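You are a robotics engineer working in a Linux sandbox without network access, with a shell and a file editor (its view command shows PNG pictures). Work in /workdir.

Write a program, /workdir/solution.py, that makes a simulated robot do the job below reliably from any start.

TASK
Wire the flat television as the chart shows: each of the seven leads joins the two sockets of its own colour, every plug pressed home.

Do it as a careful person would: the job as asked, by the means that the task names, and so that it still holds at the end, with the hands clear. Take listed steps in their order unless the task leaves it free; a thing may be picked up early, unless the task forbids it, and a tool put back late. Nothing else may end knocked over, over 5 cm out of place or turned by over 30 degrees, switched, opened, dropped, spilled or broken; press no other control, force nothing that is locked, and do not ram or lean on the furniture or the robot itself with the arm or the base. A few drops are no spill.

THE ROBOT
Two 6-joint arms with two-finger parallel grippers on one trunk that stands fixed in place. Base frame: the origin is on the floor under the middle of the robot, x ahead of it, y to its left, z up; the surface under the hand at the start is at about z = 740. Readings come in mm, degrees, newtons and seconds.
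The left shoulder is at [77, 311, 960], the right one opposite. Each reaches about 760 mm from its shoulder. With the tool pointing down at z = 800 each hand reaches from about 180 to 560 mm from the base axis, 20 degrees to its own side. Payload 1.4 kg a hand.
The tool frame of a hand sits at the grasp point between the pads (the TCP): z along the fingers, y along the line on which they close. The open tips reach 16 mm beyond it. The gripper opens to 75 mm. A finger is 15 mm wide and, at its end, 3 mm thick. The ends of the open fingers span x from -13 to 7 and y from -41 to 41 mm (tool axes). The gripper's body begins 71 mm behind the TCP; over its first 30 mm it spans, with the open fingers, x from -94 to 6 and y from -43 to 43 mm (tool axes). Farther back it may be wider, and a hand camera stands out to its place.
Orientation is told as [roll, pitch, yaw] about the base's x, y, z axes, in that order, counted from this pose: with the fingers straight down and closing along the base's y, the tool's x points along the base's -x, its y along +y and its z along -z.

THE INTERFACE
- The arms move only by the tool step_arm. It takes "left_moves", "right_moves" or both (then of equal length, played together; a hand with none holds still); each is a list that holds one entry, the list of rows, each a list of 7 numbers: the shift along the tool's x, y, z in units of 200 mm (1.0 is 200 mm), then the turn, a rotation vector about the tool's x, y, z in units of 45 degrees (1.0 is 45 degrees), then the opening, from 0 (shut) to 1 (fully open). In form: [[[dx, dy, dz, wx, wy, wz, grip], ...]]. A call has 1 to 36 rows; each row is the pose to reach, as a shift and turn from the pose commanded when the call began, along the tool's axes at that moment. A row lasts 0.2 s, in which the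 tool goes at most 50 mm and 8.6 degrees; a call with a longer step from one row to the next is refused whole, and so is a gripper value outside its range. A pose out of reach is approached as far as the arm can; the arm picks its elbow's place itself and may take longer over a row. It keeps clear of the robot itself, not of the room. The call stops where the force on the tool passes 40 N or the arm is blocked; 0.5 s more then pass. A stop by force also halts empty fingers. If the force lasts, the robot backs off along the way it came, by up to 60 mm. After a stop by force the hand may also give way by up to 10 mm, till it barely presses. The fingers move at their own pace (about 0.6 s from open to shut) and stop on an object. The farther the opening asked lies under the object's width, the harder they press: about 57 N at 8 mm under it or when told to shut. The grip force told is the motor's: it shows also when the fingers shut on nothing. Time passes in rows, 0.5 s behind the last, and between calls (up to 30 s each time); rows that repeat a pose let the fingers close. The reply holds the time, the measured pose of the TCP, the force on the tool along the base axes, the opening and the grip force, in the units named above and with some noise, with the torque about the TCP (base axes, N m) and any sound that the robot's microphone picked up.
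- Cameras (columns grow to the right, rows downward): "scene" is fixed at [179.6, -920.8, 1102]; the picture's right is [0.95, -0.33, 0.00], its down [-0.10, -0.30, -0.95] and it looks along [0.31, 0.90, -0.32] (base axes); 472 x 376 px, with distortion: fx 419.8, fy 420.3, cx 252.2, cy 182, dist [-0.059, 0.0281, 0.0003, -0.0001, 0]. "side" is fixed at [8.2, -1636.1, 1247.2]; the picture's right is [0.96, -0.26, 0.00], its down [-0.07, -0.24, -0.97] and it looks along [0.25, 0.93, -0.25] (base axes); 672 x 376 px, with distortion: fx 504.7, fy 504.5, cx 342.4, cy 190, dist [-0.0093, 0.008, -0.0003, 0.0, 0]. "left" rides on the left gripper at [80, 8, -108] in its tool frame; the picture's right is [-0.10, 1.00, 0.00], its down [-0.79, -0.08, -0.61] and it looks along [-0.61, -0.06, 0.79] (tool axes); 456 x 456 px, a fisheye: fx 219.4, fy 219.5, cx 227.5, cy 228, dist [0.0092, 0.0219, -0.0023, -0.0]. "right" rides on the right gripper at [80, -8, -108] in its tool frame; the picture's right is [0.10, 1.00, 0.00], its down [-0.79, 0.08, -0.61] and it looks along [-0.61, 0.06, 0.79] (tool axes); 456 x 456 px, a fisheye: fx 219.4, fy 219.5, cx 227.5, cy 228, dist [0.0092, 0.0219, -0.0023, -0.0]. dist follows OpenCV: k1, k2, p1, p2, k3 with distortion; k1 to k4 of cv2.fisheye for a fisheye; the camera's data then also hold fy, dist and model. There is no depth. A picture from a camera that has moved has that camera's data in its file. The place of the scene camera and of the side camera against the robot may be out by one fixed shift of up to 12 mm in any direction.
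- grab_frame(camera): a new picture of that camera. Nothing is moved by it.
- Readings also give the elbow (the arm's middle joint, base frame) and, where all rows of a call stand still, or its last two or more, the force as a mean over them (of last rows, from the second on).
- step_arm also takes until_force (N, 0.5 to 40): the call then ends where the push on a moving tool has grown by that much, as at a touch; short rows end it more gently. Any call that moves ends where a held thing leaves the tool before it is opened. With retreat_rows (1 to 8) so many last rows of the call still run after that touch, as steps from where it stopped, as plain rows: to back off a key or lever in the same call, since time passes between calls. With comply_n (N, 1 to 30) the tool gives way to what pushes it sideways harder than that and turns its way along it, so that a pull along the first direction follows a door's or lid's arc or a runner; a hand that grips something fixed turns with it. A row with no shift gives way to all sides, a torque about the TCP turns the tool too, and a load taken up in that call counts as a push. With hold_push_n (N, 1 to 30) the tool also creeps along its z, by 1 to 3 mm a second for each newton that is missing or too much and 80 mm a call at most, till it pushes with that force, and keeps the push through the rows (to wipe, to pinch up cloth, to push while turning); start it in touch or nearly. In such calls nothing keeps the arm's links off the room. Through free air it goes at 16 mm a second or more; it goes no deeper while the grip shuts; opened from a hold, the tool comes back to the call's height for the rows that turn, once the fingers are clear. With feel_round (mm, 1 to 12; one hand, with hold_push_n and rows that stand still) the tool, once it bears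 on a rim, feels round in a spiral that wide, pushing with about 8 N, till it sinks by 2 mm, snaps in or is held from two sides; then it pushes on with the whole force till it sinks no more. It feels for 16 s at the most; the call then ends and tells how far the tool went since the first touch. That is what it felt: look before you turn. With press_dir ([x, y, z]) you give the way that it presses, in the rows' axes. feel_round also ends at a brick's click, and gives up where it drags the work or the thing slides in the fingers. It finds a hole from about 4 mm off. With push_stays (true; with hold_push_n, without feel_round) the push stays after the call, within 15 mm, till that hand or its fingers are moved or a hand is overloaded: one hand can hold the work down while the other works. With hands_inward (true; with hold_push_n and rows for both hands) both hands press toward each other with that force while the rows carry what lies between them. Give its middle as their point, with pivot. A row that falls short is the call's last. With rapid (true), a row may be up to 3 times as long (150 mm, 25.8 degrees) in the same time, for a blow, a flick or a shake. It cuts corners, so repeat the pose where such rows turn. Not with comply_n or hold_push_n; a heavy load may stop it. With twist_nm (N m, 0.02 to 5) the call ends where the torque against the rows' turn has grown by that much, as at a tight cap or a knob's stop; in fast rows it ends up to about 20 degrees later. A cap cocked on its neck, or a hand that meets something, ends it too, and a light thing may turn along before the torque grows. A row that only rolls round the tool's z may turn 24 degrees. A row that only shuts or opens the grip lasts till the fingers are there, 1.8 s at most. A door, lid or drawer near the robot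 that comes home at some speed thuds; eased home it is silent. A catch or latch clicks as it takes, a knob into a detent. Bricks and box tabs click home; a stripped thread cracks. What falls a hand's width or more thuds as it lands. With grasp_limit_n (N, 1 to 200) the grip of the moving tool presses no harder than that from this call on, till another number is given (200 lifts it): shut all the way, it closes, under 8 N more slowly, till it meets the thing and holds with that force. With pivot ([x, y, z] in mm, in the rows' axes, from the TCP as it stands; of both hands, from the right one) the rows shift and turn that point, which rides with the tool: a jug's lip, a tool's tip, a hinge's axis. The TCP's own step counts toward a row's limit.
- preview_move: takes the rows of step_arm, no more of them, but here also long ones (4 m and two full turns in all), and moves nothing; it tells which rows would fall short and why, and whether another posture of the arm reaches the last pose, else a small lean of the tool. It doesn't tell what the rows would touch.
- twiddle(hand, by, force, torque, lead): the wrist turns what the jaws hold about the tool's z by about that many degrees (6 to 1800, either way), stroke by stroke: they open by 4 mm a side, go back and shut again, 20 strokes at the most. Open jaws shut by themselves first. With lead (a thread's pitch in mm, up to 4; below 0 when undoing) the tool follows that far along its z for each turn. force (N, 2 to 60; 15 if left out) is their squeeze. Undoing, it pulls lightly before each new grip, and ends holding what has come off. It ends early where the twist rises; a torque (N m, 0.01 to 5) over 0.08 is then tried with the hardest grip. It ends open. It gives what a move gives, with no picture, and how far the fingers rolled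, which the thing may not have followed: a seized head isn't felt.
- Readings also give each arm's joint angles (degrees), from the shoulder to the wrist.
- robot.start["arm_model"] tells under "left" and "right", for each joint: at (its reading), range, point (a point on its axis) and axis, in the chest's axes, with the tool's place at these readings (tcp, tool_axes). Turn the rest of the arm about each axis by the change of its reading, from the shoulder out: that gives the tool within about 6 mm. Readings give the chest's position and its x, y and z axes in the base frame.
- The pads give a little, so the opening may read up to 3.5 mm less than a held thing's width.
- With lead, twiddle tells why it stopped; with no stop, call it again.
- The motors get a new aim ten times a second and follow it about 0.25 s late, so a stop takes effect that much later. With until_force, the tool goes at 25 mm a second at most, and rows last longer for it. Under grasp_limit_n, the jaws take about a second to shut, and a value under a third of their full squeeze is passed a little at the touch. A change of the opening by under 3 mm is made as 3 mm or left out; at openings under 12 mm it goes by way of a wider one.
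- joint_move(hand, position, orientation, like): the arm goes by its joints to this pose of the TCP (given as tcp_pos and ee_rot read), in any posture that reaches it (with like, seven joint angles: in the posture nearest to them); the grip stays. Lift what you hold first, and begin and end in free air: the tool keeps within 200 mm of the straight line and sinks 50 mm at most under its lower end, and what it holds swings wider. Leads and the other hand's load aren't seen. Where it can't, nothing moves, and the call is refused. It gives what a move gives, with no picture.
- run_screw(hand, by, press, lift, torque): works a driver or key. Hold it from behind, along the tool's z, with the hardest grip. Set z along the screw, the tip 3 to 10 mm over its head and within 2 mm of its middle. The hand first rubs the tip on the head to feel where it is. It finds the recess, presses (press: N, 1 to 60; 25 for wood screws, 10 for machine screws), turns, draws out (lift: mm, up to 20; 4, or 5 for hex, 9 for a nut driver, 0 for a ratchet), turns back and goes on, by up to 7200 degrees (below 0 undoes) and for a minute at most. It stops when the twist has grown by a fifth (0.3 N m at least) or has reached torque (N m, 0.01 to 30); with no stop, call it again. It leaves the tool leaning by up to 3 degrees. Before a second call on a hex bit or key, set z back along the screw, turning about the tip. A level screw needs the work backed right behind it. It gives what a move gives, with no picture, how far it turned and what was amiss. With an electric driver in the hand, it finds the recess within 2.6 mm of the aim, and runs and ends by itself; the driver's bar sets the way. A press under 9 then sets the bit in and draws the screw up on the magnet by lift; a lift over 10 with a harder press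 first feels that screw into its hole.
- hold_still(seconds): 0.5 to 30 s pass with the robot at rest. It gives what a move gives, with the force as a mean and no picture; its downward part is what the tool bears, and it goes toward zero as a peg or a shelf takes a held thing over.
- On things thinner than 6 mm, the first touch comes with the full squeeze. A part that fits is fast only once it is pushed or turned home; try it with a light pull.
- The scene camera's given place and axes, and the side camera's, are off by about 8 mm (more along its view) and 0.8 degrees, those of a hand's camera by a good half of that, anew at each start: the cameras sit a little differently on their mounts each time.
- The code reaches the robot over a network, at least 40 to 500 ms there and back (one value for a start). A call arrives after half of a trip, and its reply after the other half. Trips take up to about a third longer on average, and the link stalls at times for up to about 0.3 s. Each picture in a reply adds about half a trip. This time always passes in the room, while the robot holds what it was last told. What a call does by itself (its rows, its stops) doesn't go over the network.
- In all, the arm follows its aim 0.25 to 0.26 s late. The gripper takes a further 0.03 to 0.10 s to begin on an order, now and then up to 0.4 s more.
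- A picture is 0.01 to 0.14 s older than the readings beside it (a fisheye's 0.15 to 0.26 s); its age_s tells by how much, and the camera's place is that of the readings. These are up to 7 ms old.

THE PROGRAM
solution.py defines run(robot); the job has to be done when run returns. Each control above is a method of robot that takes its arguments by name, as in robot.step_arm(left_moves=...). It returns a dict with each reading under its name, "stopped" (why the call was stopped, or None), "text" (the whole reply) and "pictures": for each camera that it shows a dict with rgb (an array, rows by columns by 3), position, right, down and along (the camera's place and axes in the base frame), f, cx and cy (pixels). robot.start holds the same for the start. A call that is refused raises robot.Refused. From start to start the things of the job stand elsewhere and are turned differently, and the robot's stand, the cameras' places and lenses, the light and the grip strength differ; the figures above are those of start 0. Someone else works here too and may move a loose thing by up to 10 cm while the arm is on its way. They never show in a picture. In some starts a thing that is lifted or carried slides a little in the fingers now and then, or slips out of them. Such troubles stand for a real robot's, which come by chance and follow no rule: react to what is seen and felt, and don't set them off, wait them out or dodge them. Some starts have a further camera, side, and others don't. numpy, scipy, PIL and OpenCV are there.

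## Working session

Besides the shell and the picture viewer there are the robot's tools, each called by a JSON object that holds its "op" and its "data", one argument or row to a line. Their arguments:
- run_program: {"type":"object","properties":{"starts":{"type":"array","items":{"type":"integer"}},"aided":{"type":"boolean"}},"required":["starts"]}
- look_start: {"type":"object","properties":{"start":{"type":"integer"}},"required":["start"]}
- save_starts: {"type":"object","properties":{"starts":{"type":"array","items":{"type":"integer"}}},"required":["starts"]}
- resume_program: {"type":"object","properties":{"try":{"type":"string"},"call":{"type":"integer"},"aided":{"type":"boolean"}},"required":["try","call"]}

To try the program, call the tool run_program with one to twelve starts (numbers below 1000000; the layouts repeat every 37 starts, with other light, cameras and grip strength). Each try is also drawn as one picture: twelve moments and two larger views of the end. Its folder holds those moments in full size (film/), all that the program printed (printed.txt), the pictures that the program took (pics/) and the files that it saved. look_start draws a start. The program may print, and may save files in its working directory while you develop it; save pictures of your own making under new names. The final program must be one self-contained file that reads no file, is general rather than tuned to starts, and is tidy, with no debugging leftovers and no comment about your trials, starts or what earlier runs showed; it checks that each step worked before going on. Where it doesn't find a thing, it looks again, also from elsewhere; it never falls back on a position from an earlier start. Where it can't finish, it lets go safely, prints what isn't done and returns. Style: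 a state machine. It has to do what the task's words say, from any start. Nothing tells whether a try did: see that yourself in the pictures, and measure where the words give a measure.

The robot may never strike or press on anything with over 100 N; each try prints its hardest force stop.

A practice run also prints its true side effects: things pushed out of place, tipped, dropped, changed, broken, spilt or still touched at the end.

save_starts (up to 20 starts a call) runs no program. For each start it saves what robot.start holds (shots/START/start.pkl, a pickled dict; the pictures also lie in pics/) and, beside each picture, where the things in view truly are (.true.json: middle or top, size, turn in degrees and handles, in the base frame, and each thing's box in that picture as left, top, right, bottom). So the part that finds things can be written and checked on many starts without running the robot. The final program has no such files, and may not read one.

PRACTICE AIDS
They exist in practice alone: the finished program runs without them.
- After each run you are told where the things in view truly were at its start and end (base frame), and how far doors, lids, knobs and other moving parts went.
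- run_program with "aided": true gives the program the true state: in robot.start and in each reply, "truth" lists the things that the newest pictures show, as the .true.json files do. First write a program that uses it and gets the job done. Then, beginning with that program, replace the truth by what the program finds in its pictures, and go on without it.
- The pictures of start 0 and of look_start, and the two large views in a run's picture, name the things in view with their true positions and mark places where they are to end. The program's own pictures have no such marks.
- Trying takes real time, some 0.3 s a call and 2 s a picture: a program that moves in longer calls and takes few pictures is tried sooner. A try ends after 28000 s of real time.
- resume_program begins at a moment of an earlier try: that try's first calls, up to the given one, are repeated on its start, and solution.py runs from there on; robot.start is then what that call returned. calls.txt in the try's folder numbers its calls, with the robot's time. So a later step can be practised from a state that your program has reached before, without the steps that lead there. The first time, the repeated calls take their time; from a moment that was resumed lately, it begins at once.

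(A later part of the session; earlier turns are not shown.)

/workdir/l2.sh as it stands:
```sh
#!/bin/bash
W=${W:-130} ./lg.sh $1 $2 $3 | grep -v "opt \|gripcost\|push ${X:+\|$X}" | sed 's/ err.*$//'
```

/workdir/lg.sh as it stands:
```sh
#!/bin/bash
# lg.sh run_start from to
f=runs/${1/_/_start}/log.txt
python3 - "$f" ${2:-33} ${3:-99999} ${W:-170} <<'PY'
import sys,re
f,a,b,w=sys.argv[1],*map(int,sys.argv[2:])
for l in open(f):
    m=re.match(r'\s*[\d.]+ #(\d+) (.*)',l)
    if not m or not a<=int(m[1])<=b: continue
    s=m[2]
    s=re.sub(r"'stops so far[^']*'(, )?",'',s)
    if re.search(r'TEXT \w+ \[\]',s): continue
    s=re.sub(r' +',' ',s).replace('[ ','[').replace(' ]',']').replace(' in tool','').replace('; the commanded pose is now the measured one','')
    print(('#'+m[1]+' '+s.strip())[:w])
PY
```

```bash
cd /workdir && cat src/d_move.py
```

```text
# ---------------------------------------------------------------- moving

FRICTION = np.array([0.4, 1.1, 0.8, 0.8, 0.8, 0.6])
PLAY = np.array([0.6, 0.8, 0.8, 1.5, 1.3, 2.0])
SAG = np.array([0, -0.5, -0.3, 0.2, 0, 0])
FULL_OPEN = 75.0
PARK = {hand: shift(300, 430 * SIDE[hand], 1020) @ DOWN for hand in HANDS}


class Setback(Exception):
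    """A step did not work out; the state machine looks again and decides anew."""


def read_pose(reading, hand):
    rot = Rotation.from_euler("xyz", reading[hand + "_ee_rot"], degrees=True).as_matrix()
    return frame(rot, reading[hand + "_tcp_pos"]) @ DOWN


def picture_pose(picture):
    u, _, v = np.linalg.svd(np.array([picture["right"], picture["down"], picture["along"]], float).T)
    return frame(u @ v, picture["position"])


def table_colour(view):
    """The colour that a neutral grey as bright as the table has in this picture."""
    pixels = view.rgb[view.free[..., 0] > 0]
    red, blue = (pixels[:, i] / (pixels[:, 1] + 1) for i in (0, 2))
    pixels = pixels[(red > 0.8) & (red < 1.15) & (blue > 0.78) & (blue < 1.12)]
    return np.median(pixels[pixels[:, 1] >= np.percentile(pixels[:, 1], 60)], 0) / TABLE_TINT


class Arms:
    """Both arms, commanded in joint angles, and their cameras."""

    def __init__(self, robot):
        self.robot, self.reading, self.heard = robot, robot.start, Counter()
        self.offset = {hand: np.zeros(6) for hand in HANDS}
        self.aim = {hand: self.joints(hand) for hand in HANDS}
        self.opening = {hand: FULL_OPEN for hand in HANDS}
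        self.sag = {hand: SAG.copy() for hand in HANDS}
        self.mount = {hand: inv(read_pose(robot.start, hand)) @ picture_pose(robot.start["pictures"][hand])
                      for hand in HANDS}
        self.balance = {hand: np.ones(3) for hand in HANDS}

    def joints(self, hand):
        return inverse(hand, read_pose(self.reading, hand))[0] + self.offset[hand]

    def tool(self, hand):
        return forward(hand, self.joints(hand))

    def gap(self, hand):
        return self.reading[hand + "_finger_gap"]

    def correct(self, offsets):
        """From now on, count each arm's joint angles with these offsets to its readings."""
        for hand in HANDS:
            self.aim[hand] = self.aim[hand] + offsets[hand] - self.offset[hand]
        self.offset = offsets

    def call(self, control, **arguments):
        """Use one of the robot's controls, and note the sounds that its reply tells of."""
        reply = getattr(self.robot, control)(**arguments)
        lines = [line for line in reply["text"].split("\n") if "heard" in line]
        self.heard.update(sound for line in lines for sound in ("snap", "pop") if sound in line)
        return reply

    def look(self, hand):
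        self.picture = self.call("grab_frame", camera=hand)["pictures"][hand]
        return View(self.picture, self.tool(hand), self.mount[hand], self.gap(hand), self.balance[hand])

    def calibrate(self, hand):
        """Find a camera's colour cast and its place on the hand; it has to look at the table."""
        self.balance[hand] = np.ones(3)
        self.balance[hand] = table_colour(self.look(hand))
        view = View(self.picture, self.tool(hand), self.mount[hand], self.gap(hand), self.balance[hand])
        mount, found = calibrate_mount(view, self.mount[hand])
        if found > 0.6:
            self.mount[hand] = mount
        return found > 0.6

    def jump(self, hand, pose):
        """Go to a pose, as the readings count it, by an absolute command, which later steps count from."""
        angles = Rotation.from_matrix((pose @ DOWN)[:3, :3]).as_euler("xyz", degrees=True)
        self.reading = self.call("joint_move", hand=hand, position=place(pose).tolist(), orientation=angles.tolist(),
                                 like=list(self.reading[hand + "_joint angles"]))
        self.aim[hand] = inverse(hand, pose)[0] + self.offset[hand]

    def pin(self, hand, q):
        """Aim an arm anew at joint angles close to its own, since a move that was cut short leaves the aims unknown."""
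        self.aim[hand] = self.joints(hand)
        with suppress(self.robot.Refused):
            self.jump(hand, forward(hand, np.clip(q - self.offset[hand], JOINT_LOW + 2, JOINT_HIGH - 2)))

    def play(self, rows, firm=False):
        """Send rows of joint aims, equally many for each hand named; a firm move may be cut short."""
        for first in range(0, len(next(iter(rows.values()))), 36):
            moves, last = {}, {}
            for hand, aims in rows.items():
                aims = np.clip(aims[first:first + 36] - self.offset[hand], JOINT_LOW + 1, JOINT_HIGH - 1)
                steps = inv(forward(hand, self.aim[hand] - self.offset[hand])) @ forward(hand, aims)
                moves[hand + "_moves"] = [[[*map(float, untwist(step) / ([200] * 3 + [45] * 3)),
                                            self.opening[hand] / FULL_OPEN] for step in steps]]
                last[hand] = aims[-1] + self.offset[hand]
            self.reading = self.call("step_arm", **moves)
            self.aim.update(last)
            stopped = self.reading["stopped"] or "hand out of reach" in self.reading["text"] and "out of reach"
            if stopped:
                for hand in HANDS:
                    self.pin(hand, self.joints(hand) if hand in rows else self.aim[hand])
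                if firm and "left the tool" not in stopped and "other arm" not in stopped:
                    return
                raise Setback(f"a move was stopped ({stopped})")

    def sweep(self, stations, step=36.0, hold=1, firm=False):
        """Pass through joint angles, in step for the hands named, in rows that the robot accepts."""
        rows = {hand: [self.aim[hand]] for hand in stations}
        for goals in zip(*stations.values()):
            goals, count = {hand: goal + self.sag[hand] for hand, goal in zip(stations, goals)}, 1
            for hand, goal in goals.items():
                poses = forward(hand, np.linspace(rows[hand][-1], goal, 5))
                hops = np.array([untwist(hop) for hop in inv(poses[:-1]) @ poses[1:]])
                count = max(count, np.ceil(4 * max(norm(hops[:, :3]).max() / step, norm(hops[:, 3:]).max() / 7.6)))
            for hand, goal in goals.items():
                rows[hand] += list(np.linspace(rows[hand][-1], goal, int(count) + 1)[1:])
        self.play({hand: aims[1:] + aims[-1:] * hold for hand, aims in rows.items()}, firm)

    def glide(self, hand, *poses, step=25.0):
        self.sweep({hand: list(inverse(hand, np.array(poses))[0])}, step, firm=True)

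    def run_up(self, hand, pose, start):
        """The joint steps from a pose back to a start, each long enough to take up the joint's play."""
        away = inverse(hand, start)[0] - inverse(hand, pose)[0]
        return np.where(away < 0, -1, 1) * np.maximum(np.abs(away), PLAY)

    def close_in(self, hand, pose, away):
        """Reach a pose closely: back off, then creep up, so that friction acts the same way each time."""
        goal, drag = inverse(hand, pose)[0], -np.sign(away) * FRICTION
        creep = [goal + drag + away * share for share in (0.85, 0.6, 0.38, 0.2, 0.08, 0)]
        self.sweep({hand: [goal + away - drag] * 2 + creep}, 20, hold=2)
        self.sag[hand] = np.clip(self.sag[hand] + 0.6 * (goal - self.joints(hand)), SAG - 2.5 * PLAY, SAG + 2.5 * PLAY)

    def push(self, hand, *stages):
        """Lead the soft joints beyond poses, so that the hand presses; a stage is (pose, point, force, rows)."""
        aims = [self.aim[hand] - self.sag[hand]]
        for pose, point, force, rows in stages:
            q = inverse(hand, pose)[0]
            aims += list(np.linspace(aims[-1], q + pressing(hand, q, point, force), rows + 1)[1:])
        self.sweep({hand: aims[1:]}, hold=2, firm=True)

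    def grip(self, hand, opening):
        self.opening[hand] = opening
        self.play({hand: [self.aim[hand]] * 6})
```

```bash
cd /workdir && cat src/e_cell.py
```

```text
# ---------------------------------------------------------------- both arms and the lead between them

class Cell:
    """The arms in the room, what they hold of the lead at hand, and the moves that have to respect both."""

    def __init__(self, robot):
        self.arms, self.room = Arms(robot), Room()
        self.colour, self.holds = None, {}

    def posture(self, hand):
        return Posture(hand, self.arms.joints(hand), self.arms.opening[hand])

    def anchors(self):
        """The backs of this lead's seated plugs."""
        return [place(self.room.socket(*key)) + (SEAT_HEIGHT + PLUG_BACK) * Z
                for key in self.room.seated if key[0] == self.colour]

    def length(self):
        """The cable's free length, which is less while it is wound round a finger."""
        return cable_length(self.colour) - 45 * any("hang" in hold.unfit for hold in self.holds.values())

    def looping(self, tools):
        """The cost of bending the lead towards a loop between the two hands; it would keep the kink."""
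        (start, out), (end, back) = (self.holds[hand].outlet(tools[hand]) for hand in HANDS)
        span = (end - start) / cable_length(self.colour)
        bending = 8 - 4 * (out * back).sum(-1) + 12 * (span * (span - out + back)).sum(-1)
        return 0.3 * lack(norm(span), 0.45) + 0.4 * lack(14 - bending, 6)

    def load_cost(self, postures):
        """The cost of pulling the held lead taut, of catching it with a hand, or of dragging it over things."""
        tools = {hand: postures[hand].tool for hand in self.holds}
        ends, cost = [self.holds[hand].outlet(tool)[0] for hand, tool in tools.items()] + self.anchors(), 0
        if tools and len(ends) > 1:
            cost = 3 * lack(self.length() - norm(ends[0] - ends[1]), 25)
        if len(tools) == 2:
            cost += self.looping(tools)
            cost += 2 * sum(self.holds[hand].winding(tools[hand], end) for hand, end in zip(tools, ends[::-1]))
        elif tools:
            (hand, tool), = tools.items()
            cable = self.free_cable(hand, tool)[..., 3::3, :]
            cost += 2 * self.holds[hand].winding(tool, cable[..., -1, :])
            cost += 0.5 * lack(postures[OTHER[hand]].distance(cable, 12), 15)
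            cost += (len(ends) == 1) * lack(self.room.headroom(cable[..., -1, :]) - PLUG_BACK - PLUG_TIP, 70)
        return cost

    def travel(self, goals, load=True):
        """Bring the hands to their goals by a way that keeps clear of everything; an arm without a goal stays."""
        start = np.concatenate([self.arms.joints(hand) for hand in HANDS])
        end = np.concatenate([inverse(hand, goals[hand])[0] if hand in goals else self.arms.joints(hand)
                              for hand in HANDS])
        free = np.repeat([hand in goals for hand in HANDS], 6)

        def course(x, count):
            t = np.linspace(0, 1, count + 2)[1:-1, None]
            paced = t + np.tanh(x[:, None, 12:]).repeat(6, -1) * np.sin(np.pi * t) / np.pi
            return start + (end - start) * paced + free * x[:, None, :12] * np.sqrt(np.sin(np.pi * t))

        def cost(x):
            q = course(x, 11)
            postures = {hand: Posture(hand, q[..., 6 * i:6 * i + 6], self.arms.opening[hand])
                        for i, hand in enumerate(HANDS)}
            total = sum(self.room.strain(postures[hand]) for hand in goals)
            total += postures["left"].crowding(postures["right"])
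            total += load * self.load_cost(postures)
            return total.mean(-1) + 0.15 * total.max(-1) + np.square(x[:, :12] / 100).sum(-1)

        x, spread = np.zeros(14), np.array([8, 8, 10, 12, 10, 12] * 2 + [0.7, 0.7])
        for enough, width, count in ((0.04, 1, 160), (0.45, 2, 400), (0.7, 2.5, 400)):
            if cost(x[None])[0] > enough:
                x, _ = optimise(cost, x, width * spread, count)
        count = int(np.clip(np.abs(end - start).max() / 8 + np.abs(x[:12]).max() / 3, 1, 9))
        q = np.vstack([course(x[None], count)[0], end])
        self.arms.sweep({hand: list(q[:, 6 * i:6 * i + 6]) for i, hand in enumerate(HANDS) if hand in goals})

    def viewpoint(self, hand, target, distance, yaw=0.0, pitch=0.0):
        """A pose, near the one asked for, from which the hand's camera has a free view of the target."""
        def poses(x):
            return shift(target) @ attitude(x[:, 0], x[:, 1]) @ shift(-CAMERA - x[:, 2:] * unit(Z - 0.12 * X))

        def cost(x):
            posture = Posture.at(hand, poses(x), self.arms.opening[hand])
            crowding = (OTHER[hand] in self.holds) * posture.crowding(self.posture(OTHER[hand]), 60)
            return self.room.strain(posture, 45) + crowding + 0.05 * np.square((x - wanted) / spread).sum(-1)

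        wanted, spread = np.array([yaw, pitch, distance]), np.array([30, 15, 40.0])
        return poses(optimise(cost, wanted, spread, 100)[0][None])[0]

    def look_at(self, hand, target, distance, yaw=0.0, pitch=0.0):
        """Take a picture of the target; the other hand makes way unless it holds the lead."""
        idle = {other: PARK[other] for other in HANDS if other not in self.holds}
        self.travel({**idle, hand: self.viewpoint(hand, target, distance, yaw, pitch)})
        return self.arms.look(hand)

    def free_cable(self, hand, tool):
        """Points on the cable from a hand to the lead's other plug, which is seated or hangs."""
        hold, anchors = self.holds[hand], self.anchors()
        start, way = hold.outlet(tool)
        if anchors:
            return cable_curve(start, way, anchors[0], Z, 13)
        return cable_curve(start, 0.45 * way, place(hold.far(tool, self.colour)) + PLUG_BACK * Z, Z, 13)

    def offering(self, holder, tool):
        """The cost of going to a stack of poses and holding the lead out there, and points on its free cable."""
        room, hold = self.room, self.holds[holder]
        posture, cable = Posture.at(holder, tool, 8), self.free_cable(holder, tool)
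        way = forward(holder, np.linspace(posture.q, self.arms.joints(holder), 4, endpoint=False))
        cost = room.strain(posture) + room.strain(Posture.at(holder, tool @ shift(0, 0, -45), 26))
        cost += 0.3 * lack(posture.distance(cable[:, 4:], 2), 15)
        cost += 0.8 * hold.winding(way, next(iter(self.anchors()), place(way) - 200 * Z)).max(0)
        if self.anchors():
            return cost + 2 * lack(self.length() - curve_length(cable) + 5, 22), cable
        cost += lack(room.clearance(cable[:, -1]), 125) + lack(room.headroom(cable[:, -1]), 85)
        return cost + hold.draping(tool), cable

    def meeting(self, holder, tool, plug, wanted):
        """For a stack of offers, and the poses that the plug may have in each: the other hand's cost and grip."""
        offer, pose = Posture.at(holder, tool, 8), plug @ inv(wanted.plug)
        postures = [Posture.at(OTHER[holder], pose @ shift(0, 0, -back), TAKE_GAP) for back in (0, 55)]
        return sum(self.room.strain(posture) + posture.jostling(offer) for posture in postures), pose

    def reaching(self, holder, tool, plug, wanted):
        """The same for a hanging plug, which gives way if the gripper's body meets its cable."""
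        cost, pose = self.meeting(holder, tool, plug, wanted)
        if self.colour == "white":
            cost += 0.3 * self.room.before_chart(put(pose, [CAMERA])[..., 0, :], place(plug))
        start, way = self.holds[holder].outlet(tool)
        cable = cable_curve(start, 0.45 * way, place(plug) - PLUG_BACK * plug[..., :3, 2], -0.3 * plug[..., :3, 2], 17)
        return cost + 1.5 * lack(box_distance(put(inv(pose), cable), *BEHIND_FINGERS).min(-1), 22), pose

    def plan_offer(self, holder, wanted, seen=None):
        """The cost, and poses of the holder, of the plug that hangs from it, and of the other hand as it grips.

        The cable twists as the holder turns, which makes the plug's roll a matter of chance.
        """
        hold, side, now = self.holds[holder], SIDE[holder], self.arms.tool(holder)
        drift = np.eye(4) if seen is None else inv(hold.far(now, self.colour)) @ seen
        usual, spread = np.array([350, 40 * side, 1040, -75 * side, 45, 0]), np.array([60, 70, 35, 35, 20, 55.0])
        spins = np.arange(-60, 91, 30)[:, None]

        def rate(x):
            tool = shift(x[:, :3]) @ attitude(*x[:, 3:].T)
            plug = hold.far(tool, self.colour) @ drift
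            cost = self.offering(holder, tool)[0] + 0.004 * np.square((x - usual) / spread).sum(-1)
            spun = frame((turn(Z, spins) @ plug)[..., :3, :3], place(plug))
            grips, poses = self.reaching(holder, tool, np.concatenate([spun, spun @ turn(Z, 180)]), wanted)
            turned = norm((tool - now)[:, 2, :3])
            if seen is not None:
                cost += np.square((inverse(holder, tool)[0] - self.arms.joints(holder)) / 250).sum(-1)
                cost += 0.3 * np.square(turned)
            doubt = 1000 if seen is None else 10 + 35 * turned + 0.1 * norm(place(tool - now))
            chances = np.exp(-np.square(spins / doubt) / 2)
            risks = 1.2 * np.tanh(np.minimum(grips[:6], grips[6:]) / 1.2)
            cost += (chances * risks).sum(0) / chances.sum(0) + 0.05 * grips.min(0)
            return cost, tool, plug, poses[grips.argmin(0), np.arange(len(x))]

        if seen is not None:
            return best_of(rate, [np.r_[place(now), attitude_angles(now)]], spread, 200)
        starts = [usual + [0, 0, 40, yaw * side, -5, roll * side] for yaw, roll in ((0, 0), (50, 110), (110, -70))]
        return best_of(rate, starts, spread, 100)

    def plan_grip(self, hand, wanted, plug):
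        """The cost and pose of the best grip on a hanging plug; the pads square one that is a little askew."""
        askew = np.array([*product((-1, 0, 1), (-0.5, 0, 1), np.linspace(-1, 1, 7))])
        turns = askew * [12, 8, 10 if wanted.wide else 16] @ turn(Z, 0 if wanted.wide else 90)[:3, :3]
        plugs = np.concatenate([plug @ turn(Z, roll) @ turn(-turns) for roll in (0, 180)])
        costs, poses = self.reaching(OTHER[hand], self.arms.tool(OTHER[hand])[None], plugs[:, None], wanted)
        costs = costs[:, 0] + np.tile(np.square(askew) @ [0.3, 0.2, 0.2], 2)
        best = np.argmin(costs + 0.05 * np.square(poses[:, 0] - self.arms.tool(hand))[:, :3, :3].sum((1, 2)))
        return costs[best], poses[best, 0]

    def plan_pass(self, holder, wanted):
        """The cost, and poses of the holder and of the other hand as that takes the plug out of its fingers.

        The cable must neither hide the plug from that hand nor be in its way.
        """
        hold, side, anchors = self.holds[holder], SIDE[holder], self.anchors()
        usual = np.r_[anchors[0] + 140 * Z if anchors else (350, 0, 1040), -75 * side, 60, 0]

        def rate(x):
            tool = shift(x[:, :3]) @ attitude(*x[:, 3:].T)
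            cost, cable = self.offering(holder, tool)
            grips, poses = self.meeting(holder, tool, tool @ hold.plug @ turn(Z, [[0], [180]]), wanted)
            eye = put(poses, [CAMERA - 20 * Z])
            sight = eye + np.linspace(0, 0.8, 5)[:, None] * (put(tool, [place(hold.plug)]) - eye)
            grips += 0.5 * lack(norm(cable[:, 2:, None] - sight[:, :, None]).min((2, 3)), 30)
            grips += 0.3 * np.tanh(lack(Posture.at(OTHER[holder], poses, TAKE_GAP).distance(cable[:, 3:], 2), 15))
            grips += 1.5 * wanted.winding(poses, cable[:, -1])
            cost += grips.min(0) + np.square((inverse(holder, tool)[0] - self.arms.joints(holder)) / 400).sum(-1)
            return cost, tool, poses[grips.argmin(0), np.arange(len(x))]

        starts = [usual + [0, 0, 0, yaw * side, 0, roll] for yaw in (-25, 40) for roll in (-110, 0, 110)]
        return best_of(rate, starts, np.array([70, 70, 30, 30, 25, 45.0]), 160)

    def plan_pick(self, hand, view, plug, wide, effort):
        """The cost, pose and hold of the best grip on a lying plug; effort(hand, hold) is what a hold leaves to do."""
        room, pitch = self.room, np.degrees(np.arcsin(-plug[2, 2])) * (abs(plug[2, 2]) > 0.35)
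        tilts = np.r_[54:127:11] if pitch else np.r_[54:127:11, -100:-49:10]
        holds = [Hold.usual(wide, tilt) for tilt in tilts]
        axis = shift(place(plug)) @ turn(Z, heading(plug[:3, 2])) @ turn(Y, 90 + pitch)
        tool = axis @ turn(Z, 180 * (tilts > 0) + 90 * (not wide)) @ inv(np.array([hold.plug for hold in holds]))
        posture = Posture.at(hand, tool, PICK_GAP)
        fingers = put(tool, [(x, y, z) for x, _, z, _ in FINGER_BALLS[:6] for y in (-19, -15, -11, 11, 15, 19)])
        under = fingers * [1, 1, 0] + (plug[2, 3] - 2) * Z
        crowded = (clutter(view, self.colour, under) * ramp(fingers[..., 2] - plug[2, 3], 16, 4)).sum(-1)
        if room.off_tv(place(plug)) < 0:
            beside = posture.distance(put(room.tv, [(*xy, -5) for pair in SOCKETS.values() for xy in pair]), 11)
        else:
            beside = (room.clearance(posture.balls, False) - RADII).min(-1)
        cost = (room.strain(posture, 12, FINGERS) + room.strain(Posture.at(hand, shift(0, 0, 60) @ tool, PICK_GAP))
                + 3 * lack(beside, 6) + np.tanh(crowded / 6) + np.square((np.abs(tilts) + pitch - 85) / 90)
                + [effort(hand, hold) for hold in holds])
        best = np.argmin(cost)
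        return cost[best], tool[best], holds[best]

    def plan_glance(self, hand, tool, plug, grip, aside=True):
        """A pose near a grip from which the hand sees the plug that hangs from the other tool, clear of the fingers.

        From aside, it sees the tilt that the plug would have in that grip.
        """
        x = np.array([*product((0, -25, -50), range(-70, 71, 35), (-60, -85), range(-70, 71, 10))], float)
        poses = plug @ turn(Z, x[:, 3]) @ inv(plug) @ grip @ shift(x[:, :3])
        posture, holder, eye = Posture.at(hand, poses, TAKE_GAP), Posture.at(OTHER[hand], tool, 8), put(poses, [CAMERA])
        sight = eye + np.linspace(0, 0.8, 7)[:, None] * (place(plug) - eye)
        cost = (self.room.strain(posture) + posture.crowding(holder, 25) + lack(holder.distance(sight, 0), 20)
                + lack(posture.distance(self.free_cable(OTHER[hand], tool)[4:], 2), 45)
                + 4 * aside * lack(np.abs(unit(place(plug) - eye[:, 0]) @ grip[:3, 1]), 0.85)
                + np.square((x + [50, 0, 70, 0]) / [90, 400, 200, 200]).sum(-1))
        return poses[np.argmin(cost)]

    def plan_lowering(self, hand, tool):
        """A pose in which a hand's end of the lead hangs almost straight down from the other hand at this pose."""
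        hold, other, now = self.holds[hand], self.holds[OTHER[hand]], {name: self.arms.joints(name) for name in HANDS}
        keeper, (start, out) = Posture.at(OTHER[hand], tool, 2), other.outlet(tool)
        length, spread = cable_length(self.colour), np.array([40, 40, 10, 10, 120.0])

        def rate(x):
            line = shift(start) @ DOWN @ turn(x[:, :3] * [1, 1, 0])
            bend = np.arccos(np.clip(line[:, :3, 2] @ out, -1, 1))
            plug = (line @ shift(0, 0, length - 25 - 20 * (bend - np.sin(bend)))
                    @ turn(x[:, 2:] * [1, 1, 0]) @ turn(Z, x[:, 4]) @ shift(0, 0, PLUG_BACK))
            pose = plug @ inv(hold.plug)
            postures = [Posture.at(hand, pose @ shift(0, 0, -back), 26) for back in (0, 45)]
            cost = 1.5 * sum(self.room.strain(posture) + keeper.crowding(posture) for posture in postures)
            cost += lack(self.room.headroom(place(plug)), 60) + 0.04 * np.square(x[:, :4] / spread[:4]).sum(-1)
            cost += lack(keeper.distance(put(line, np.outer((0.3, 0.5, 0.7), length * Z)), 2), 10)
            for share in (0.35, 0.65):
                on_the_way = {posture.hand: forward(posture.hand, share * posture.q + (1 - share) * now[posture.hand])
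                              for posture in (keeper, postures[0])}
                cost += self.looping(on_the_way) / 2
            return cost + np.square((postures[0].q - now[hand]) / 500).sum(-1), pose

        return best_of(rate, np.outer(range(0, 360, 90), np.eye(5)[4]), spread, 120)[1]

    def plan_escort(self, berth, sides, slack=15):
        """The pose in which the helper keeps its end of the lead slack while the other hand seats its plug."""
        helper, tv = OTHER[berth.hand], self.room.tv
        busy = [berth.postures(tv, lean).q for lean in sides]
        busy += [berth.aims(tv, np.outer((12, 30), berth.thrust(tv)[1])).q]
        busy += [berth.aims(tv, berth.cornering(np.sign(lean)), LEAN, lean).q for lean in sides]
        busy, hold = Posture(berth.hand, np.vstack(busy)[:, None], 22), self.holds[helper]
        back = place(berth.seated(tv)) + PLUG_BACK * Z
        usual = np.r_[back + [0, 80 * SIDE[helper], 110], -75 * SIDE[helper], 60, 0]
        spread = np.array([55, 55, 30, 35, 22, 45.0])

        def cost(x):
            tool = shift(x[:, :3]) @ attitude(*x[:, 3:].T)
            posture = Posture.at(helper, tool, self.arms.opening[helper])
            cable = cable_curve(*hold.outlet(tool), back, Z)
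            spare = self.length() - curve_length(cable)
            return (self.room.strain(posture) + posture.crowding(busy, 50).max(0) + 2 * lack(spare + 20 - slack, 20)
                    + hold.winding(tool, back) + berth.hold.winding(busy.tool, cable[:, 0]).max(0)
                    + lack(self.room.headroom(place(tool @ hold.plug)), 60)
                    + 0.02 * np.square((x - usual) / spread).sum(-1))

        x, _ = optimise(cost, usual, spread)
        return shift(x[:3]) @ attitude(*x[3:])
```

```bash
cd /workdir && X="tip " ./l2.sh 036_51 186 335 | cut -c1-200 | head -110
```

```text
#186 rise lag [19.2 17.4]
#186 FETCH white left ('right', ('white', 0), 90, False) {}
#188 lead white 0.77 [424.6 -156.4 744.] [660.7 -134.4 744.]
#188 pick right 0.85 [427. -156. 759.] 87 False
#191 lead white 0.94 [425.2 -153.7 744.] [515.4 -142.3 744.]
#191 plug r 0.69 [6. 0.2 58.6] 86 -89 d [0.3 4.1 0.8 2.2 -0.8 0.6]
#191 pick right 0.85 [429. -154. 759.] 87 False
#193 plug r 0.67 [5.5 0.8 31.4] 84 87 d [-2.4 3. 2.5 0.8 0.3 -3.4]
#195 plug r 0.70 [1.8 -1. 17.9] 80 -89 d [0.1 1.8 0.4 3.9 0.8 3.6]
#197 plug r 0.72 [5.1 -0.5 8.8] 83 -89 d [0.3 3.1 1.9 -2.6 -0.5 0.2]
#198 grip right 0 gap 12.2 z [428.8 -150.8 759.2]
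#201 plug r 0.79 [3. -0.2 11.5] 83 90 d [-0.2 -0.1 -0.2 -0.2 1.1 -0.4]
#201 TAKE_OVER white left -90 ('right', ('white', 0), 90, False) {'right': (83, 3, 'n')}
#201 pass 0.22 [286. -115. 1100.] [19. 46. -139.] [-103. 61. -60.]
#203 plug r 0.76 [4.4 -0.2 9.5] 83 89 d [-0.2 -2.1 1.2 0.3 1. -0.8]
#203 plug r 0.70 [7.3 -0.4 5.] 94 89 d [-0.4 -7. 3.5 11.7 1.1 -0.7]
#205 hands 1.68 skew [0. 0. 0.] -> [0.3 4.1 6.6] giver [20.6 -18. 57.5]
#208 hands 1.84 skew [-0.1 3.6 6.9] -> [-0.6 2.1 6.3] giver [23. -4.5 34.7]
#211 hands 1.74 skew [-0.5 2.4 6.7] -> [-0.8 2.4 6.5] giver [24.5 -3.9 21.]
#214 hands 1.62 skew [-0.9 2.5 6.9] -> [-0.6 2.1 6.8] giver [23.7 -4.1 8.4]
#215 grip left 0 gap 10.6 z [310.3 -115.6 1116.]
#216 grip right 26.0 gap 26.1 z [283.6 -115. 1100.3]
#218 plug l 0.20 [14. 0.2 12.] -90 -3 d [4.3 0.2 2.8 -5.1 0.2 -2.8]
#218 plug l 0.38 [16.6 0.4 8.2] -81 -4 d [0.5 0.4 0.2 -5.5 8.7 -3.9]
#218 TAKE_HANGING white right 52 ('right', ('white', 0), 90, False) {'left': (-81, 11, 'w')}
#218 offer 0.58 [337. 33. 1107.] [-49. 49. -114.]
#219 TEXT step_arm ['heard: thud, thud, thud, thud', 'stopped in row 1 (left hand): the held thing left the tool']
#221 SETBACK a move was stopped (stopped in row 1 (left hand): the held thing left the tool)
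#221 RECOVER white right {'left': (-81, 11, 'w')}
#222 grip left 26 gap 26.1 z [308.6 -116.4 1116.4]
#223 FETCH white right ('right', ('white', 0), 90, False) {}
#225 lead white 0.39 [269.5 316.4 744.] [275.8 81.1 744.]
#225 lead white 0.79 [282.5 -111.5 770.5] [277.9 123.8 770.5]
#225 pick left 1.69 [285. -128. 785.] -80 False
#225 pick right 2.19 [286. -130. 779.] -100 False
#228 lead white 0.68 [286.7 -89.1 770.5] [279.8 1.5 770.5]
#228 plug l 0.25 [42.7 7.1 72.3] -99 65 d [-3. -11.5 5. -19. -6. -23.]
#228 plug l 0.24 [42.5 7.2 72.6] -100 65 d [-2.9 -11.8 5.2 -19.9 -6.1 -22.8]
#228 plug l 0.26 [59. 30.3 55.4] -84 -69 d [21.1 2. 12.5 -4.4 -15.8 9.2]
#228 plug l 0.26 [25.1 16.5 122.7] -7 7 d [31.9 -57.7 1.3 40.8 -9.1 31.5]
#228 plug l 0.23 [61.8 9.4 70.1] 79 -66 d [10.4 -13. 10.2 26.3 28.4 14.2]
#228 plug l 0.44 [42.4 11.9 94.] 130 83 d [3.4 -32.8 -8.4 -26.6 -35.1 -13.4]
#228 plug l 0.62 [36.3 10.8 93.6] -38 -84 d [1.6 -11.6 32.6 -3.8 0.3 2.8]
#228 plug l 0.35 [44.1 15.3 87.] -19 -78 d [-3.7 -13.8 23.3 0.6 -19.9 64.5]
#228 plug l 0.26 [52.6 17.1 76.6] 18 -81 d [-2.7 -17.6 7.3 23.3 0.5 -74.8]
#228 plug l 0.50 [37.9 11.5 95.2] 43 -88 d [-9.7 -30.2 16.6 10.8 18. -30.3]
#228 plug l 0.45 [40.4 12. 96.1] 41 -88 d [4.6 -31.7 17. 15.5 -26.6 25.8]
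#228 SETBACK the plug is out of reach
#228 RECOVER white right {}
#228 FETCH white right ('right', ('white', 0), 90, False) {}
#230 lead white 0.4 [291. -130. 744.] [279.3 106.4 744.]
#230 lead white 0.83 [282.1 -111.7 770.5] [277.7 122.6 770.5]
#230 pick left 1.34 [286. -128. 785.] -80 False
#230 pick right 1.61 [286. -130. 779.] -100 False
#233 lead white 0.66 [284.2 -88.4 770.5] [272.6 0.7 770.5]
#233 plug l 0.28 [48.6 4.8 71.4] -96 63 d [-2.3 -12.1 -0.7 -16.8 -3.6 -23.5]
#233 plug l 0.23 [49.6 5. 71.5] -96 63 d [-2.3 -12.4 -1.5 -16.4 -3.6 -23.6]
#233 plug l 0.20 [46. 5.6 115.9] -13 8 d [-9.5 -55.2 3.4 36.1 14.7 -20.3]
#233 plug l 0.12 [58.8 14.9 105.1] -51 -8 d [-3.6 -47.2 -8.3 4.5 0.6 22.1]
#233 plug l 0.40 [47.7 9.7 94.] 124 81 d [-4.8 -34.1 -0.9 -23.8 37.2 2.7]
#233 plug l 0.23 [44.4 4.9 87.1] 77 38 d [4.5 -26.7 -4.6 38.7 -22.5 -46.]
#233 plug l 0.58 [41.5 8.4 93.3] -31 -78 d [3.2 -16. 29.6 2.9 3.9 3.8]
#233 plug l 0.22 [42.3 11.7 86.9] -17 -74 d [-4.8 -12.8 24.1 4. -17.5 65.3]
#233 plug l 0.34 [51.3 13.8 60.3] 3 -74 d [-4.9 -6.7 -4.2 12.2 12.7 -64.]
#233 plug l 0.44 [44. 9.1 96.4] 44 -85 d [-7.4 -28.2 22.4 9. 19.9 -31.9]
#233 plug l 0.49 [42. 8.7 96.3] 49 -85 d [2.8 -31.9 17.9 7.9 -26.8 23.4]
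#233 SETBACK the plug is out of reach
#233 RECOVER white right {}
#233 FETCH white right ('right', ('white', 0), 90, False) {}
#235 lead white 0.8 [282.4 -112.5 770.5] [277. 121.4 770.5]
#235 pick left 1.75 [285. -129. 785.] -80 False
#235 pick right 2.07 [285. -129. 782.] -90 False
#238 lead white 0.72 [286.1 -90.6 770.5] [276.4 -0.6 770.5]
#238 plug l 0.23 [49.6 6.4 70.5] -98 -42 d [-2.8 -10.5 -1.2 -17.1 8.1 50.2]
#238 plug l 0.22 [51.5 7.3 74.1] -96 64 d [-2. -14.4 -2.5 -17.1 -2.4 -23.2]
#238 plug l 0.18 [32.9 6.8 122.7] -21 10 d [-23.1 -58.7 8.9 31.5 9.7 -23.]
#238 plug l 0.14 [32.7 14.8 136.6] 10 -44 d [27.9 -72.3 -1. 21.3 3.2 -68.7]
#238 plug l 0.32 [43.9 7.3 93.2] 78 35 d [-4.6 -31.8 -7.1 2.1 42.6 -62.]
#238 plug l 0.45 [44. 11. 93.8] 124 83 d [2.1 -32.4 -8.3 -21.4 -33.4 -10.9]
#238 plug l 0.45 [43.8 10.9 96.4] -67 -87 d [3.1 -18.6 30.7 -32.5 1.9 0.2]
#238 plug l 0.44 [44.5 14.4 89.8] -16 -79 d [-3.9 -14.6 25.8 4.2 -17.5 63.1]
#238 plug l 0.36 [48.9 15.8 73.5] 2 -77 d [0.9 -14.3 4.7 11. 10.8 -64.9]
#238 plug l 0.52 [39.4 10.6 96.] 45 -87 d [-10.4 -29.7 17.9 8.3 19.9 -31.7]
#238 plug l 0.47 [43.3 11.2 96.4] 49 -88 d [2.5 -31.3 18. 7.4 -26.1 22.5]
#240 plug l 0.47 [15.2 -5.8 66.5] -77 86 d [-4. -30.1 9.8 3. -0.3 -3.8]
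#242 plug l 0.49 [26.4 -2.9 53.8] -72 86 d [-0.1 -6.5 -8.4 5.9 0.5 0.6]
#244 plug l 0.51 [30.3 -3.2 54.4] -71 85 d [-0.5 -6.3 -0.3 2.1 -0.2 -0.7]
#246 plug l 0.54 [29.7 -3.3 53.8] -68 85 d [-0.2 -3.1 3.6 1.9 0.2 -0.6]
#248 plug l 0.53 [29.1 -3.1 53.7] -66 85 d [0.1 -3.1 3.6 2.3 0. 0.2]
#250 plug l 0.53 [29.1 -3.1 53.8] -65 86 d [-0. -3.3 3.1 1. 0.1 0.8]
#250 SETBACK the fingers do not get round the plug
#250 RECOVER white right {}
#253 rise lag [17.9 19.4]
#253 FETCH white right ('right', ('white', 0), 90, False) {}
#255 lead white 0.82 [281.9 -111. 770.5] [275.7 123.3 770.5]
#255 pick left 1.34 [285. -127. 785.] -80 False
#255 pick right 1.83 [286. -130. 779.] -100 False
#258 lead white 0.83 [285.2 -89.7 770.5] [276.9 0.7 770.5]
#258 plug l 0.23 [43. 14. 53.2] -98 66 d [-2. -13.7 5.6 -19.6 -4.1 -22.8]
#258 plug l 0.21 [56. 15.5 50.4] -95 66 d [-2.4 -13.7 -7.7 -16.4 -3.6 -23.6]
#258 plug l 0.19 [48.6 35.7 41.7] -32 2 d [11. -4.4 16.1 9.8 18.1 -39.9]
#258 plug l 0.23 [66.2 24.1 40.6] 63 58 d [-18.5 -6.6 -10.8 -1.9 -16.1 34.3]
#258 plug l 0.41 [44.6 20.3 72.5] 131 79 d [-7.4 -33.1 -3.5 -30.3 37.8 3.8]
#258 plug l 0.24 [44.5 15.8 66.7] 84 33 d [4.3 -27.3 -5.1 34.3 -25. -49.2]
#258 plug l 0.54 [45.4 20.4 73.4] -43 -80 d [3.8 -19.6 28.8 -10.1 3.7 2.8]
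#258 plug l 0.24 [40. 22. 74.4] -21 -76 d [-9.2 -17.3 30.9 2.4 -26.7 61.7]
#258 plug l 0.26 [40.8 19.8 58.8] -3 -63 d [8.9 -14.4 12.4 -5.5 0.7 -54.]
#258 plug l 0.23 [56.2 17.3 64.5] 81 34 d [3.7 -16.9 22.2 -36.5 15.3 -74.2]
#258 plug l 0.46 [40.9 20.3 75.4] 46 90 d [3. -33.3 16.6 12.4 -27.5 21.5]
#260 plug l 0.45 [15. 7.6 40.] -75 90 d [-2.8 -26.1 9.6 3.8 -0.8 -2.9]
```

```bash
cd /workdir && R=228 S=400 N=3 RAW=1 python dev/lv.py 036_51:214,218,225,228,244,280-285,318-322,783-790 && cp v/a.png v/b.png;  R=50 S=400 N=3 python dev/lv.py 036_51:203-218
```

```text
(no output)
```

View /workdir/v/b.png

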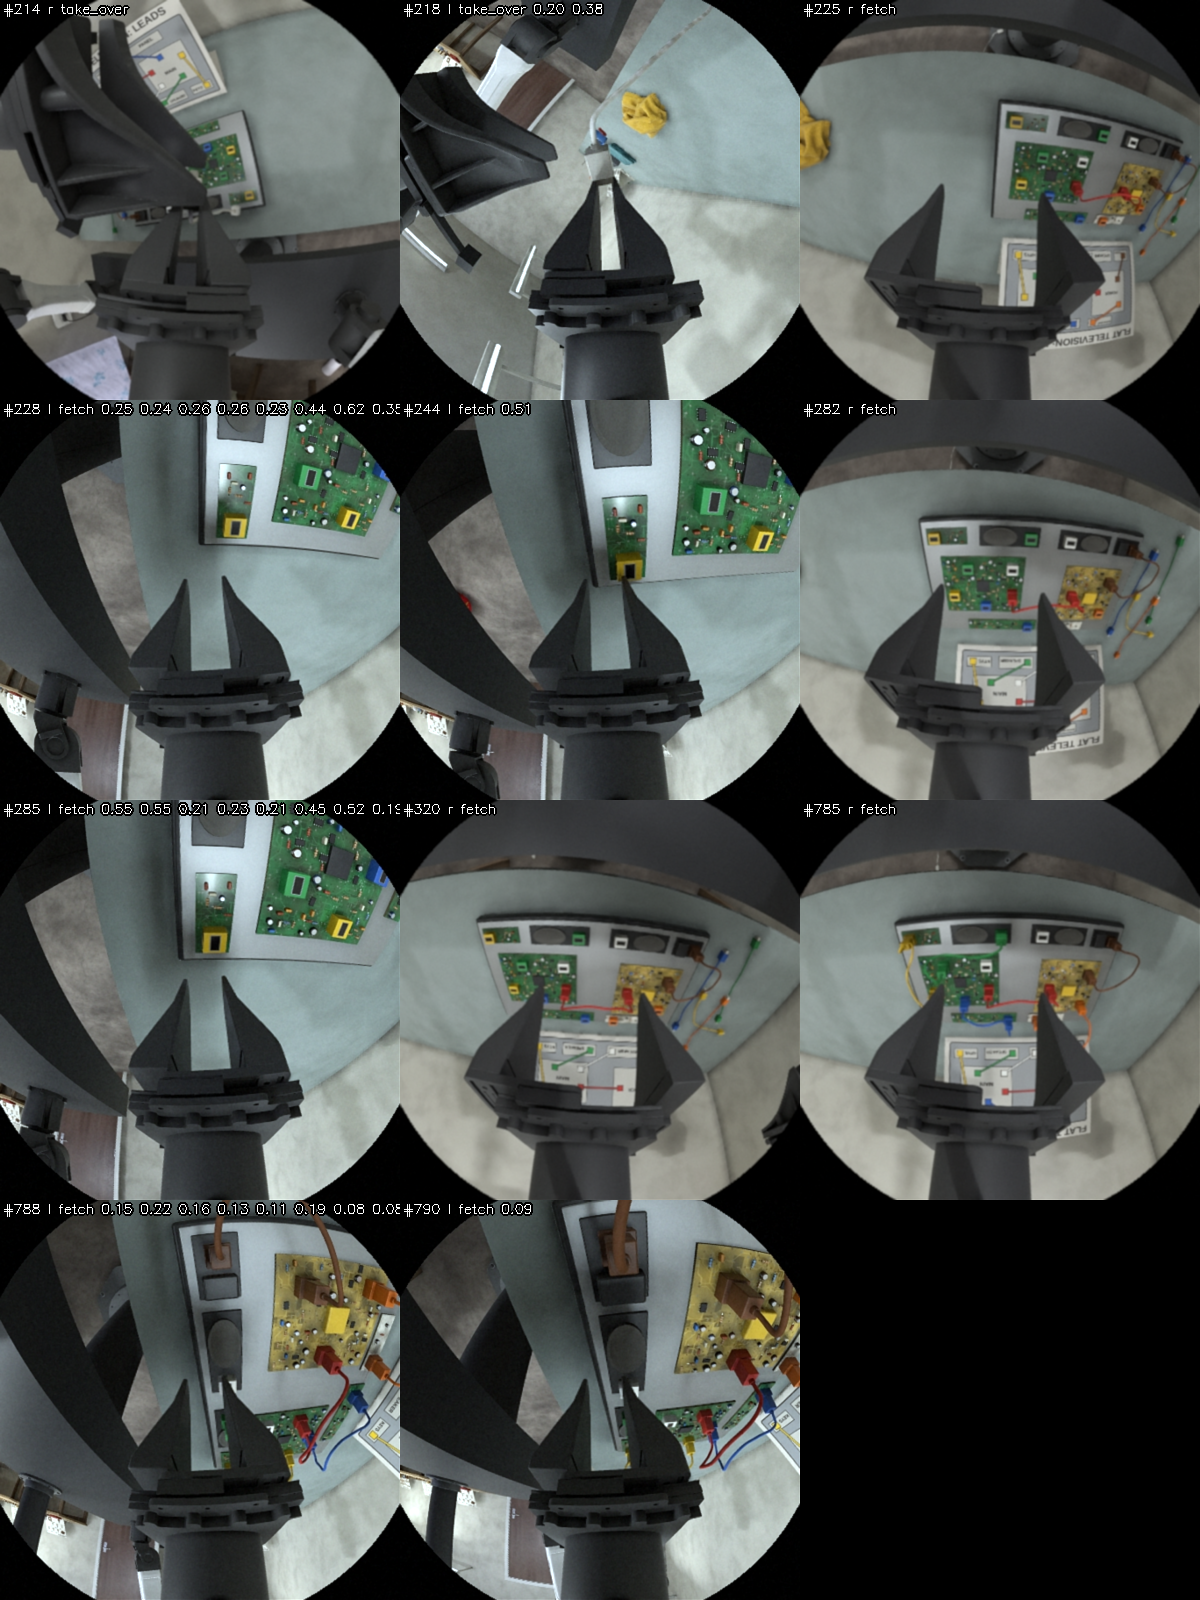

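```bash
cd /workdir && sed -n '/^class Room/,/^class Hold/p' src/c_plan.py; grep -n "TABLE\b\|TABLE_" src/a_base.py src/b_see.py | head; for f in runs/03[0-6]_*/log.txt; do grep -H "thud" $f | cut -c1-170; done | head -40
```

```text
class Room:
    """What stands about: the table, the robot's stand, the television with its seated plugs, and the chart."""

    def __init__(self):
        self.tv, self.seated = tv_guess(420, 50, 0), set()

    def socket(self, colour, index):
        return self.tv @ shift(*SOCKETS[colour][index], 0)

    def local(self, points):
        return (points - place(self.tv)) @ self.tv[:3, :3]

    def off_tv(self, points):
        """How far points lie beside the television, seen from above."""
        return box_distance(self.local(points)[..., :2], (-118, -206), (138, 206))

    def on_table(self, points):
        """Whether points lie beside the television and the chart."""
        x, y, _ = np.moveaxis(self.local(points), -1, 0)
        return (self.off_tv(points) > 4) & ((x < 165) | (np.abs(y) > 300)) & (points[..., 0] < 800)

    def ground(self, points):
        """Points set down on the table or the television, as a cable drapes over the two."""
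        return flat_ground(points) + (SOCKET_TOP - 13 - TABLE_Z) * ramp(self.off_tv(points), 45, 5)[..., None] * Z

    def clearance(self, points, table=True):
        local = self.local(points)
        chart = np.maximum(0.94 * (185 + 0.35 * local[..., 2] - local[..., 0]), np.abs(local[..., 1]) - 290)
        tv, trunk = box_distance(local, (-118, -206, -99), (138, 206, -3)), norm(points[..., :2] - [-20, 0]) - 60
        return np.minimum.reduce([points[..., 2] - TABLE_Z * table, tv, chart, box_distance(points, *STAND), trunk])

    def before_chart(self, eye, points):
        """How surely points show against the chart (0 to 1)."""
        x, y, _ = np.moveaxis(self.local(points), -1, 0)
        ahead, aside, _ = np.moveaxis(self.local(points) - self.local(eye), -1, 0)
        return ramp(np.abs(y + (230 - x) * aside / np.maximum(ahead, 1)), 380, 280)

    def plugs(self, sockets):
        return put(self.tv, [(*SOCKETS[colour][index], z) for colour, index in sockets for z in (10, 24)])

    def arches(self, sockets):
        """Points on the cables that run between these sockets."""
        ends = [put(self.tv, [(*xy, 20) for xy in SOCKETS[colour]])
                for colour, index in sockets if index and (colour, 0) in sockets]
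        return np.vstack([0 * Z, *(cable_curve(a, 1.4 * Z, b, 1.4 * Z)[1:-1] for a, b in ends)])

    def headroom(self, points):
        """The clearance from the wired cables as well."""
        return np.minimum(self.clearance(points), norm(points[..., None, :] - self.arches(self.seated)).min(-1))

    def tangle(self, posture, sockets, skip=0, room=28):
        """The cost of being near the plugs in these sockets and near the cables between them."""
        if not sockets:
            return 0
        return (3 * lack(posture.distance(self.plugs(sockets), 10, skip), 12)
                + 1.2 * np.minimum(lack(posture.distance(self.arches(sockets), 3), room), 3))

    def strain(self, posture, room=30, skip=0):
        """The cost of a posture: near a joint's limit, near straight, or nearer than room to anything.

        Fingers that are at work on something are skipped, and their hand may come closer to the cables.
        """
        clearance = (self.clearance(posture.balls) - RADII)[..., skip:].min(-1)
        base = np.minimum(posture.distance(posture.root[..., :2, :] * [1, -1, 1], 60),
                          posture.distance(posture.root, np.array([60, 60, 42, 42, 42]), until=HAND))
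        limits = 3 * lack(posture.margin, 9) + 0.5 * lack(posture.q[..., 2] - JOINT_LOW[2], 35)
        return (limits + 3 * lack(clearance, room) + 3 * lack(base, 30)
                + self.tangle(posture, self.seated, skip, 28 if skip else 48))


# ---------------------------------------------------------------- how plugs are held and seated

STEEP_TILT, FLAT_TILT, EASY_TILT, TONGUE_TILT = 40, 52, 64, -90
LEAN, SIDE_LEAN, HOVER = 14.0, 12.0, 100.0
BEND, PICK_GAP, PASS_GAP, TAKE_GAP = 25.0, 26.0, 36.0, 44.0
JOINT_STIFFNESS = np.array([80.0, 80, 80, 10, 10, 10])


class Hold:
src/a_base.py:27:TABLE_Z = 740.0
src/b_see.py:7:TABLE_TINT = np.array([0.93, 1.0, 0.975])
src/b_see.py:609:    return points * [1, 1, 0] + TABLE_Z * Z
runs/030_start10/log.txt:1451.6 #778    TEXT step_arm ['heard: thud']
runs/030_start12/log.txt:1332.7 #714    TEXT step_arm ['heard: pop, thud']
runs/032_start0/log.txt: 628.5 #301    TEXT step_arm ['heard: thud']
runs/032_start5/log.txt:1083.1 #529    TEXT step_arm ['heard: thud', 'stopped in row 8 (right hand): the held thing left the tool; the commanded pose is now the measured 
runs/036_start42/log.txt:1306.1 #684    TEXT step_arm ['heard: thud', 'stopped in row 9 (right hand): the held thing left the tool; the commanded pose is now the measured
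runs/036_start51/log.txt: 425.6 #219    TEXT step_arm ['heard: thud, thud, thud, thud', 'stopped in row 1 (left hand): the held thing left the tool; the commanded pose is
```

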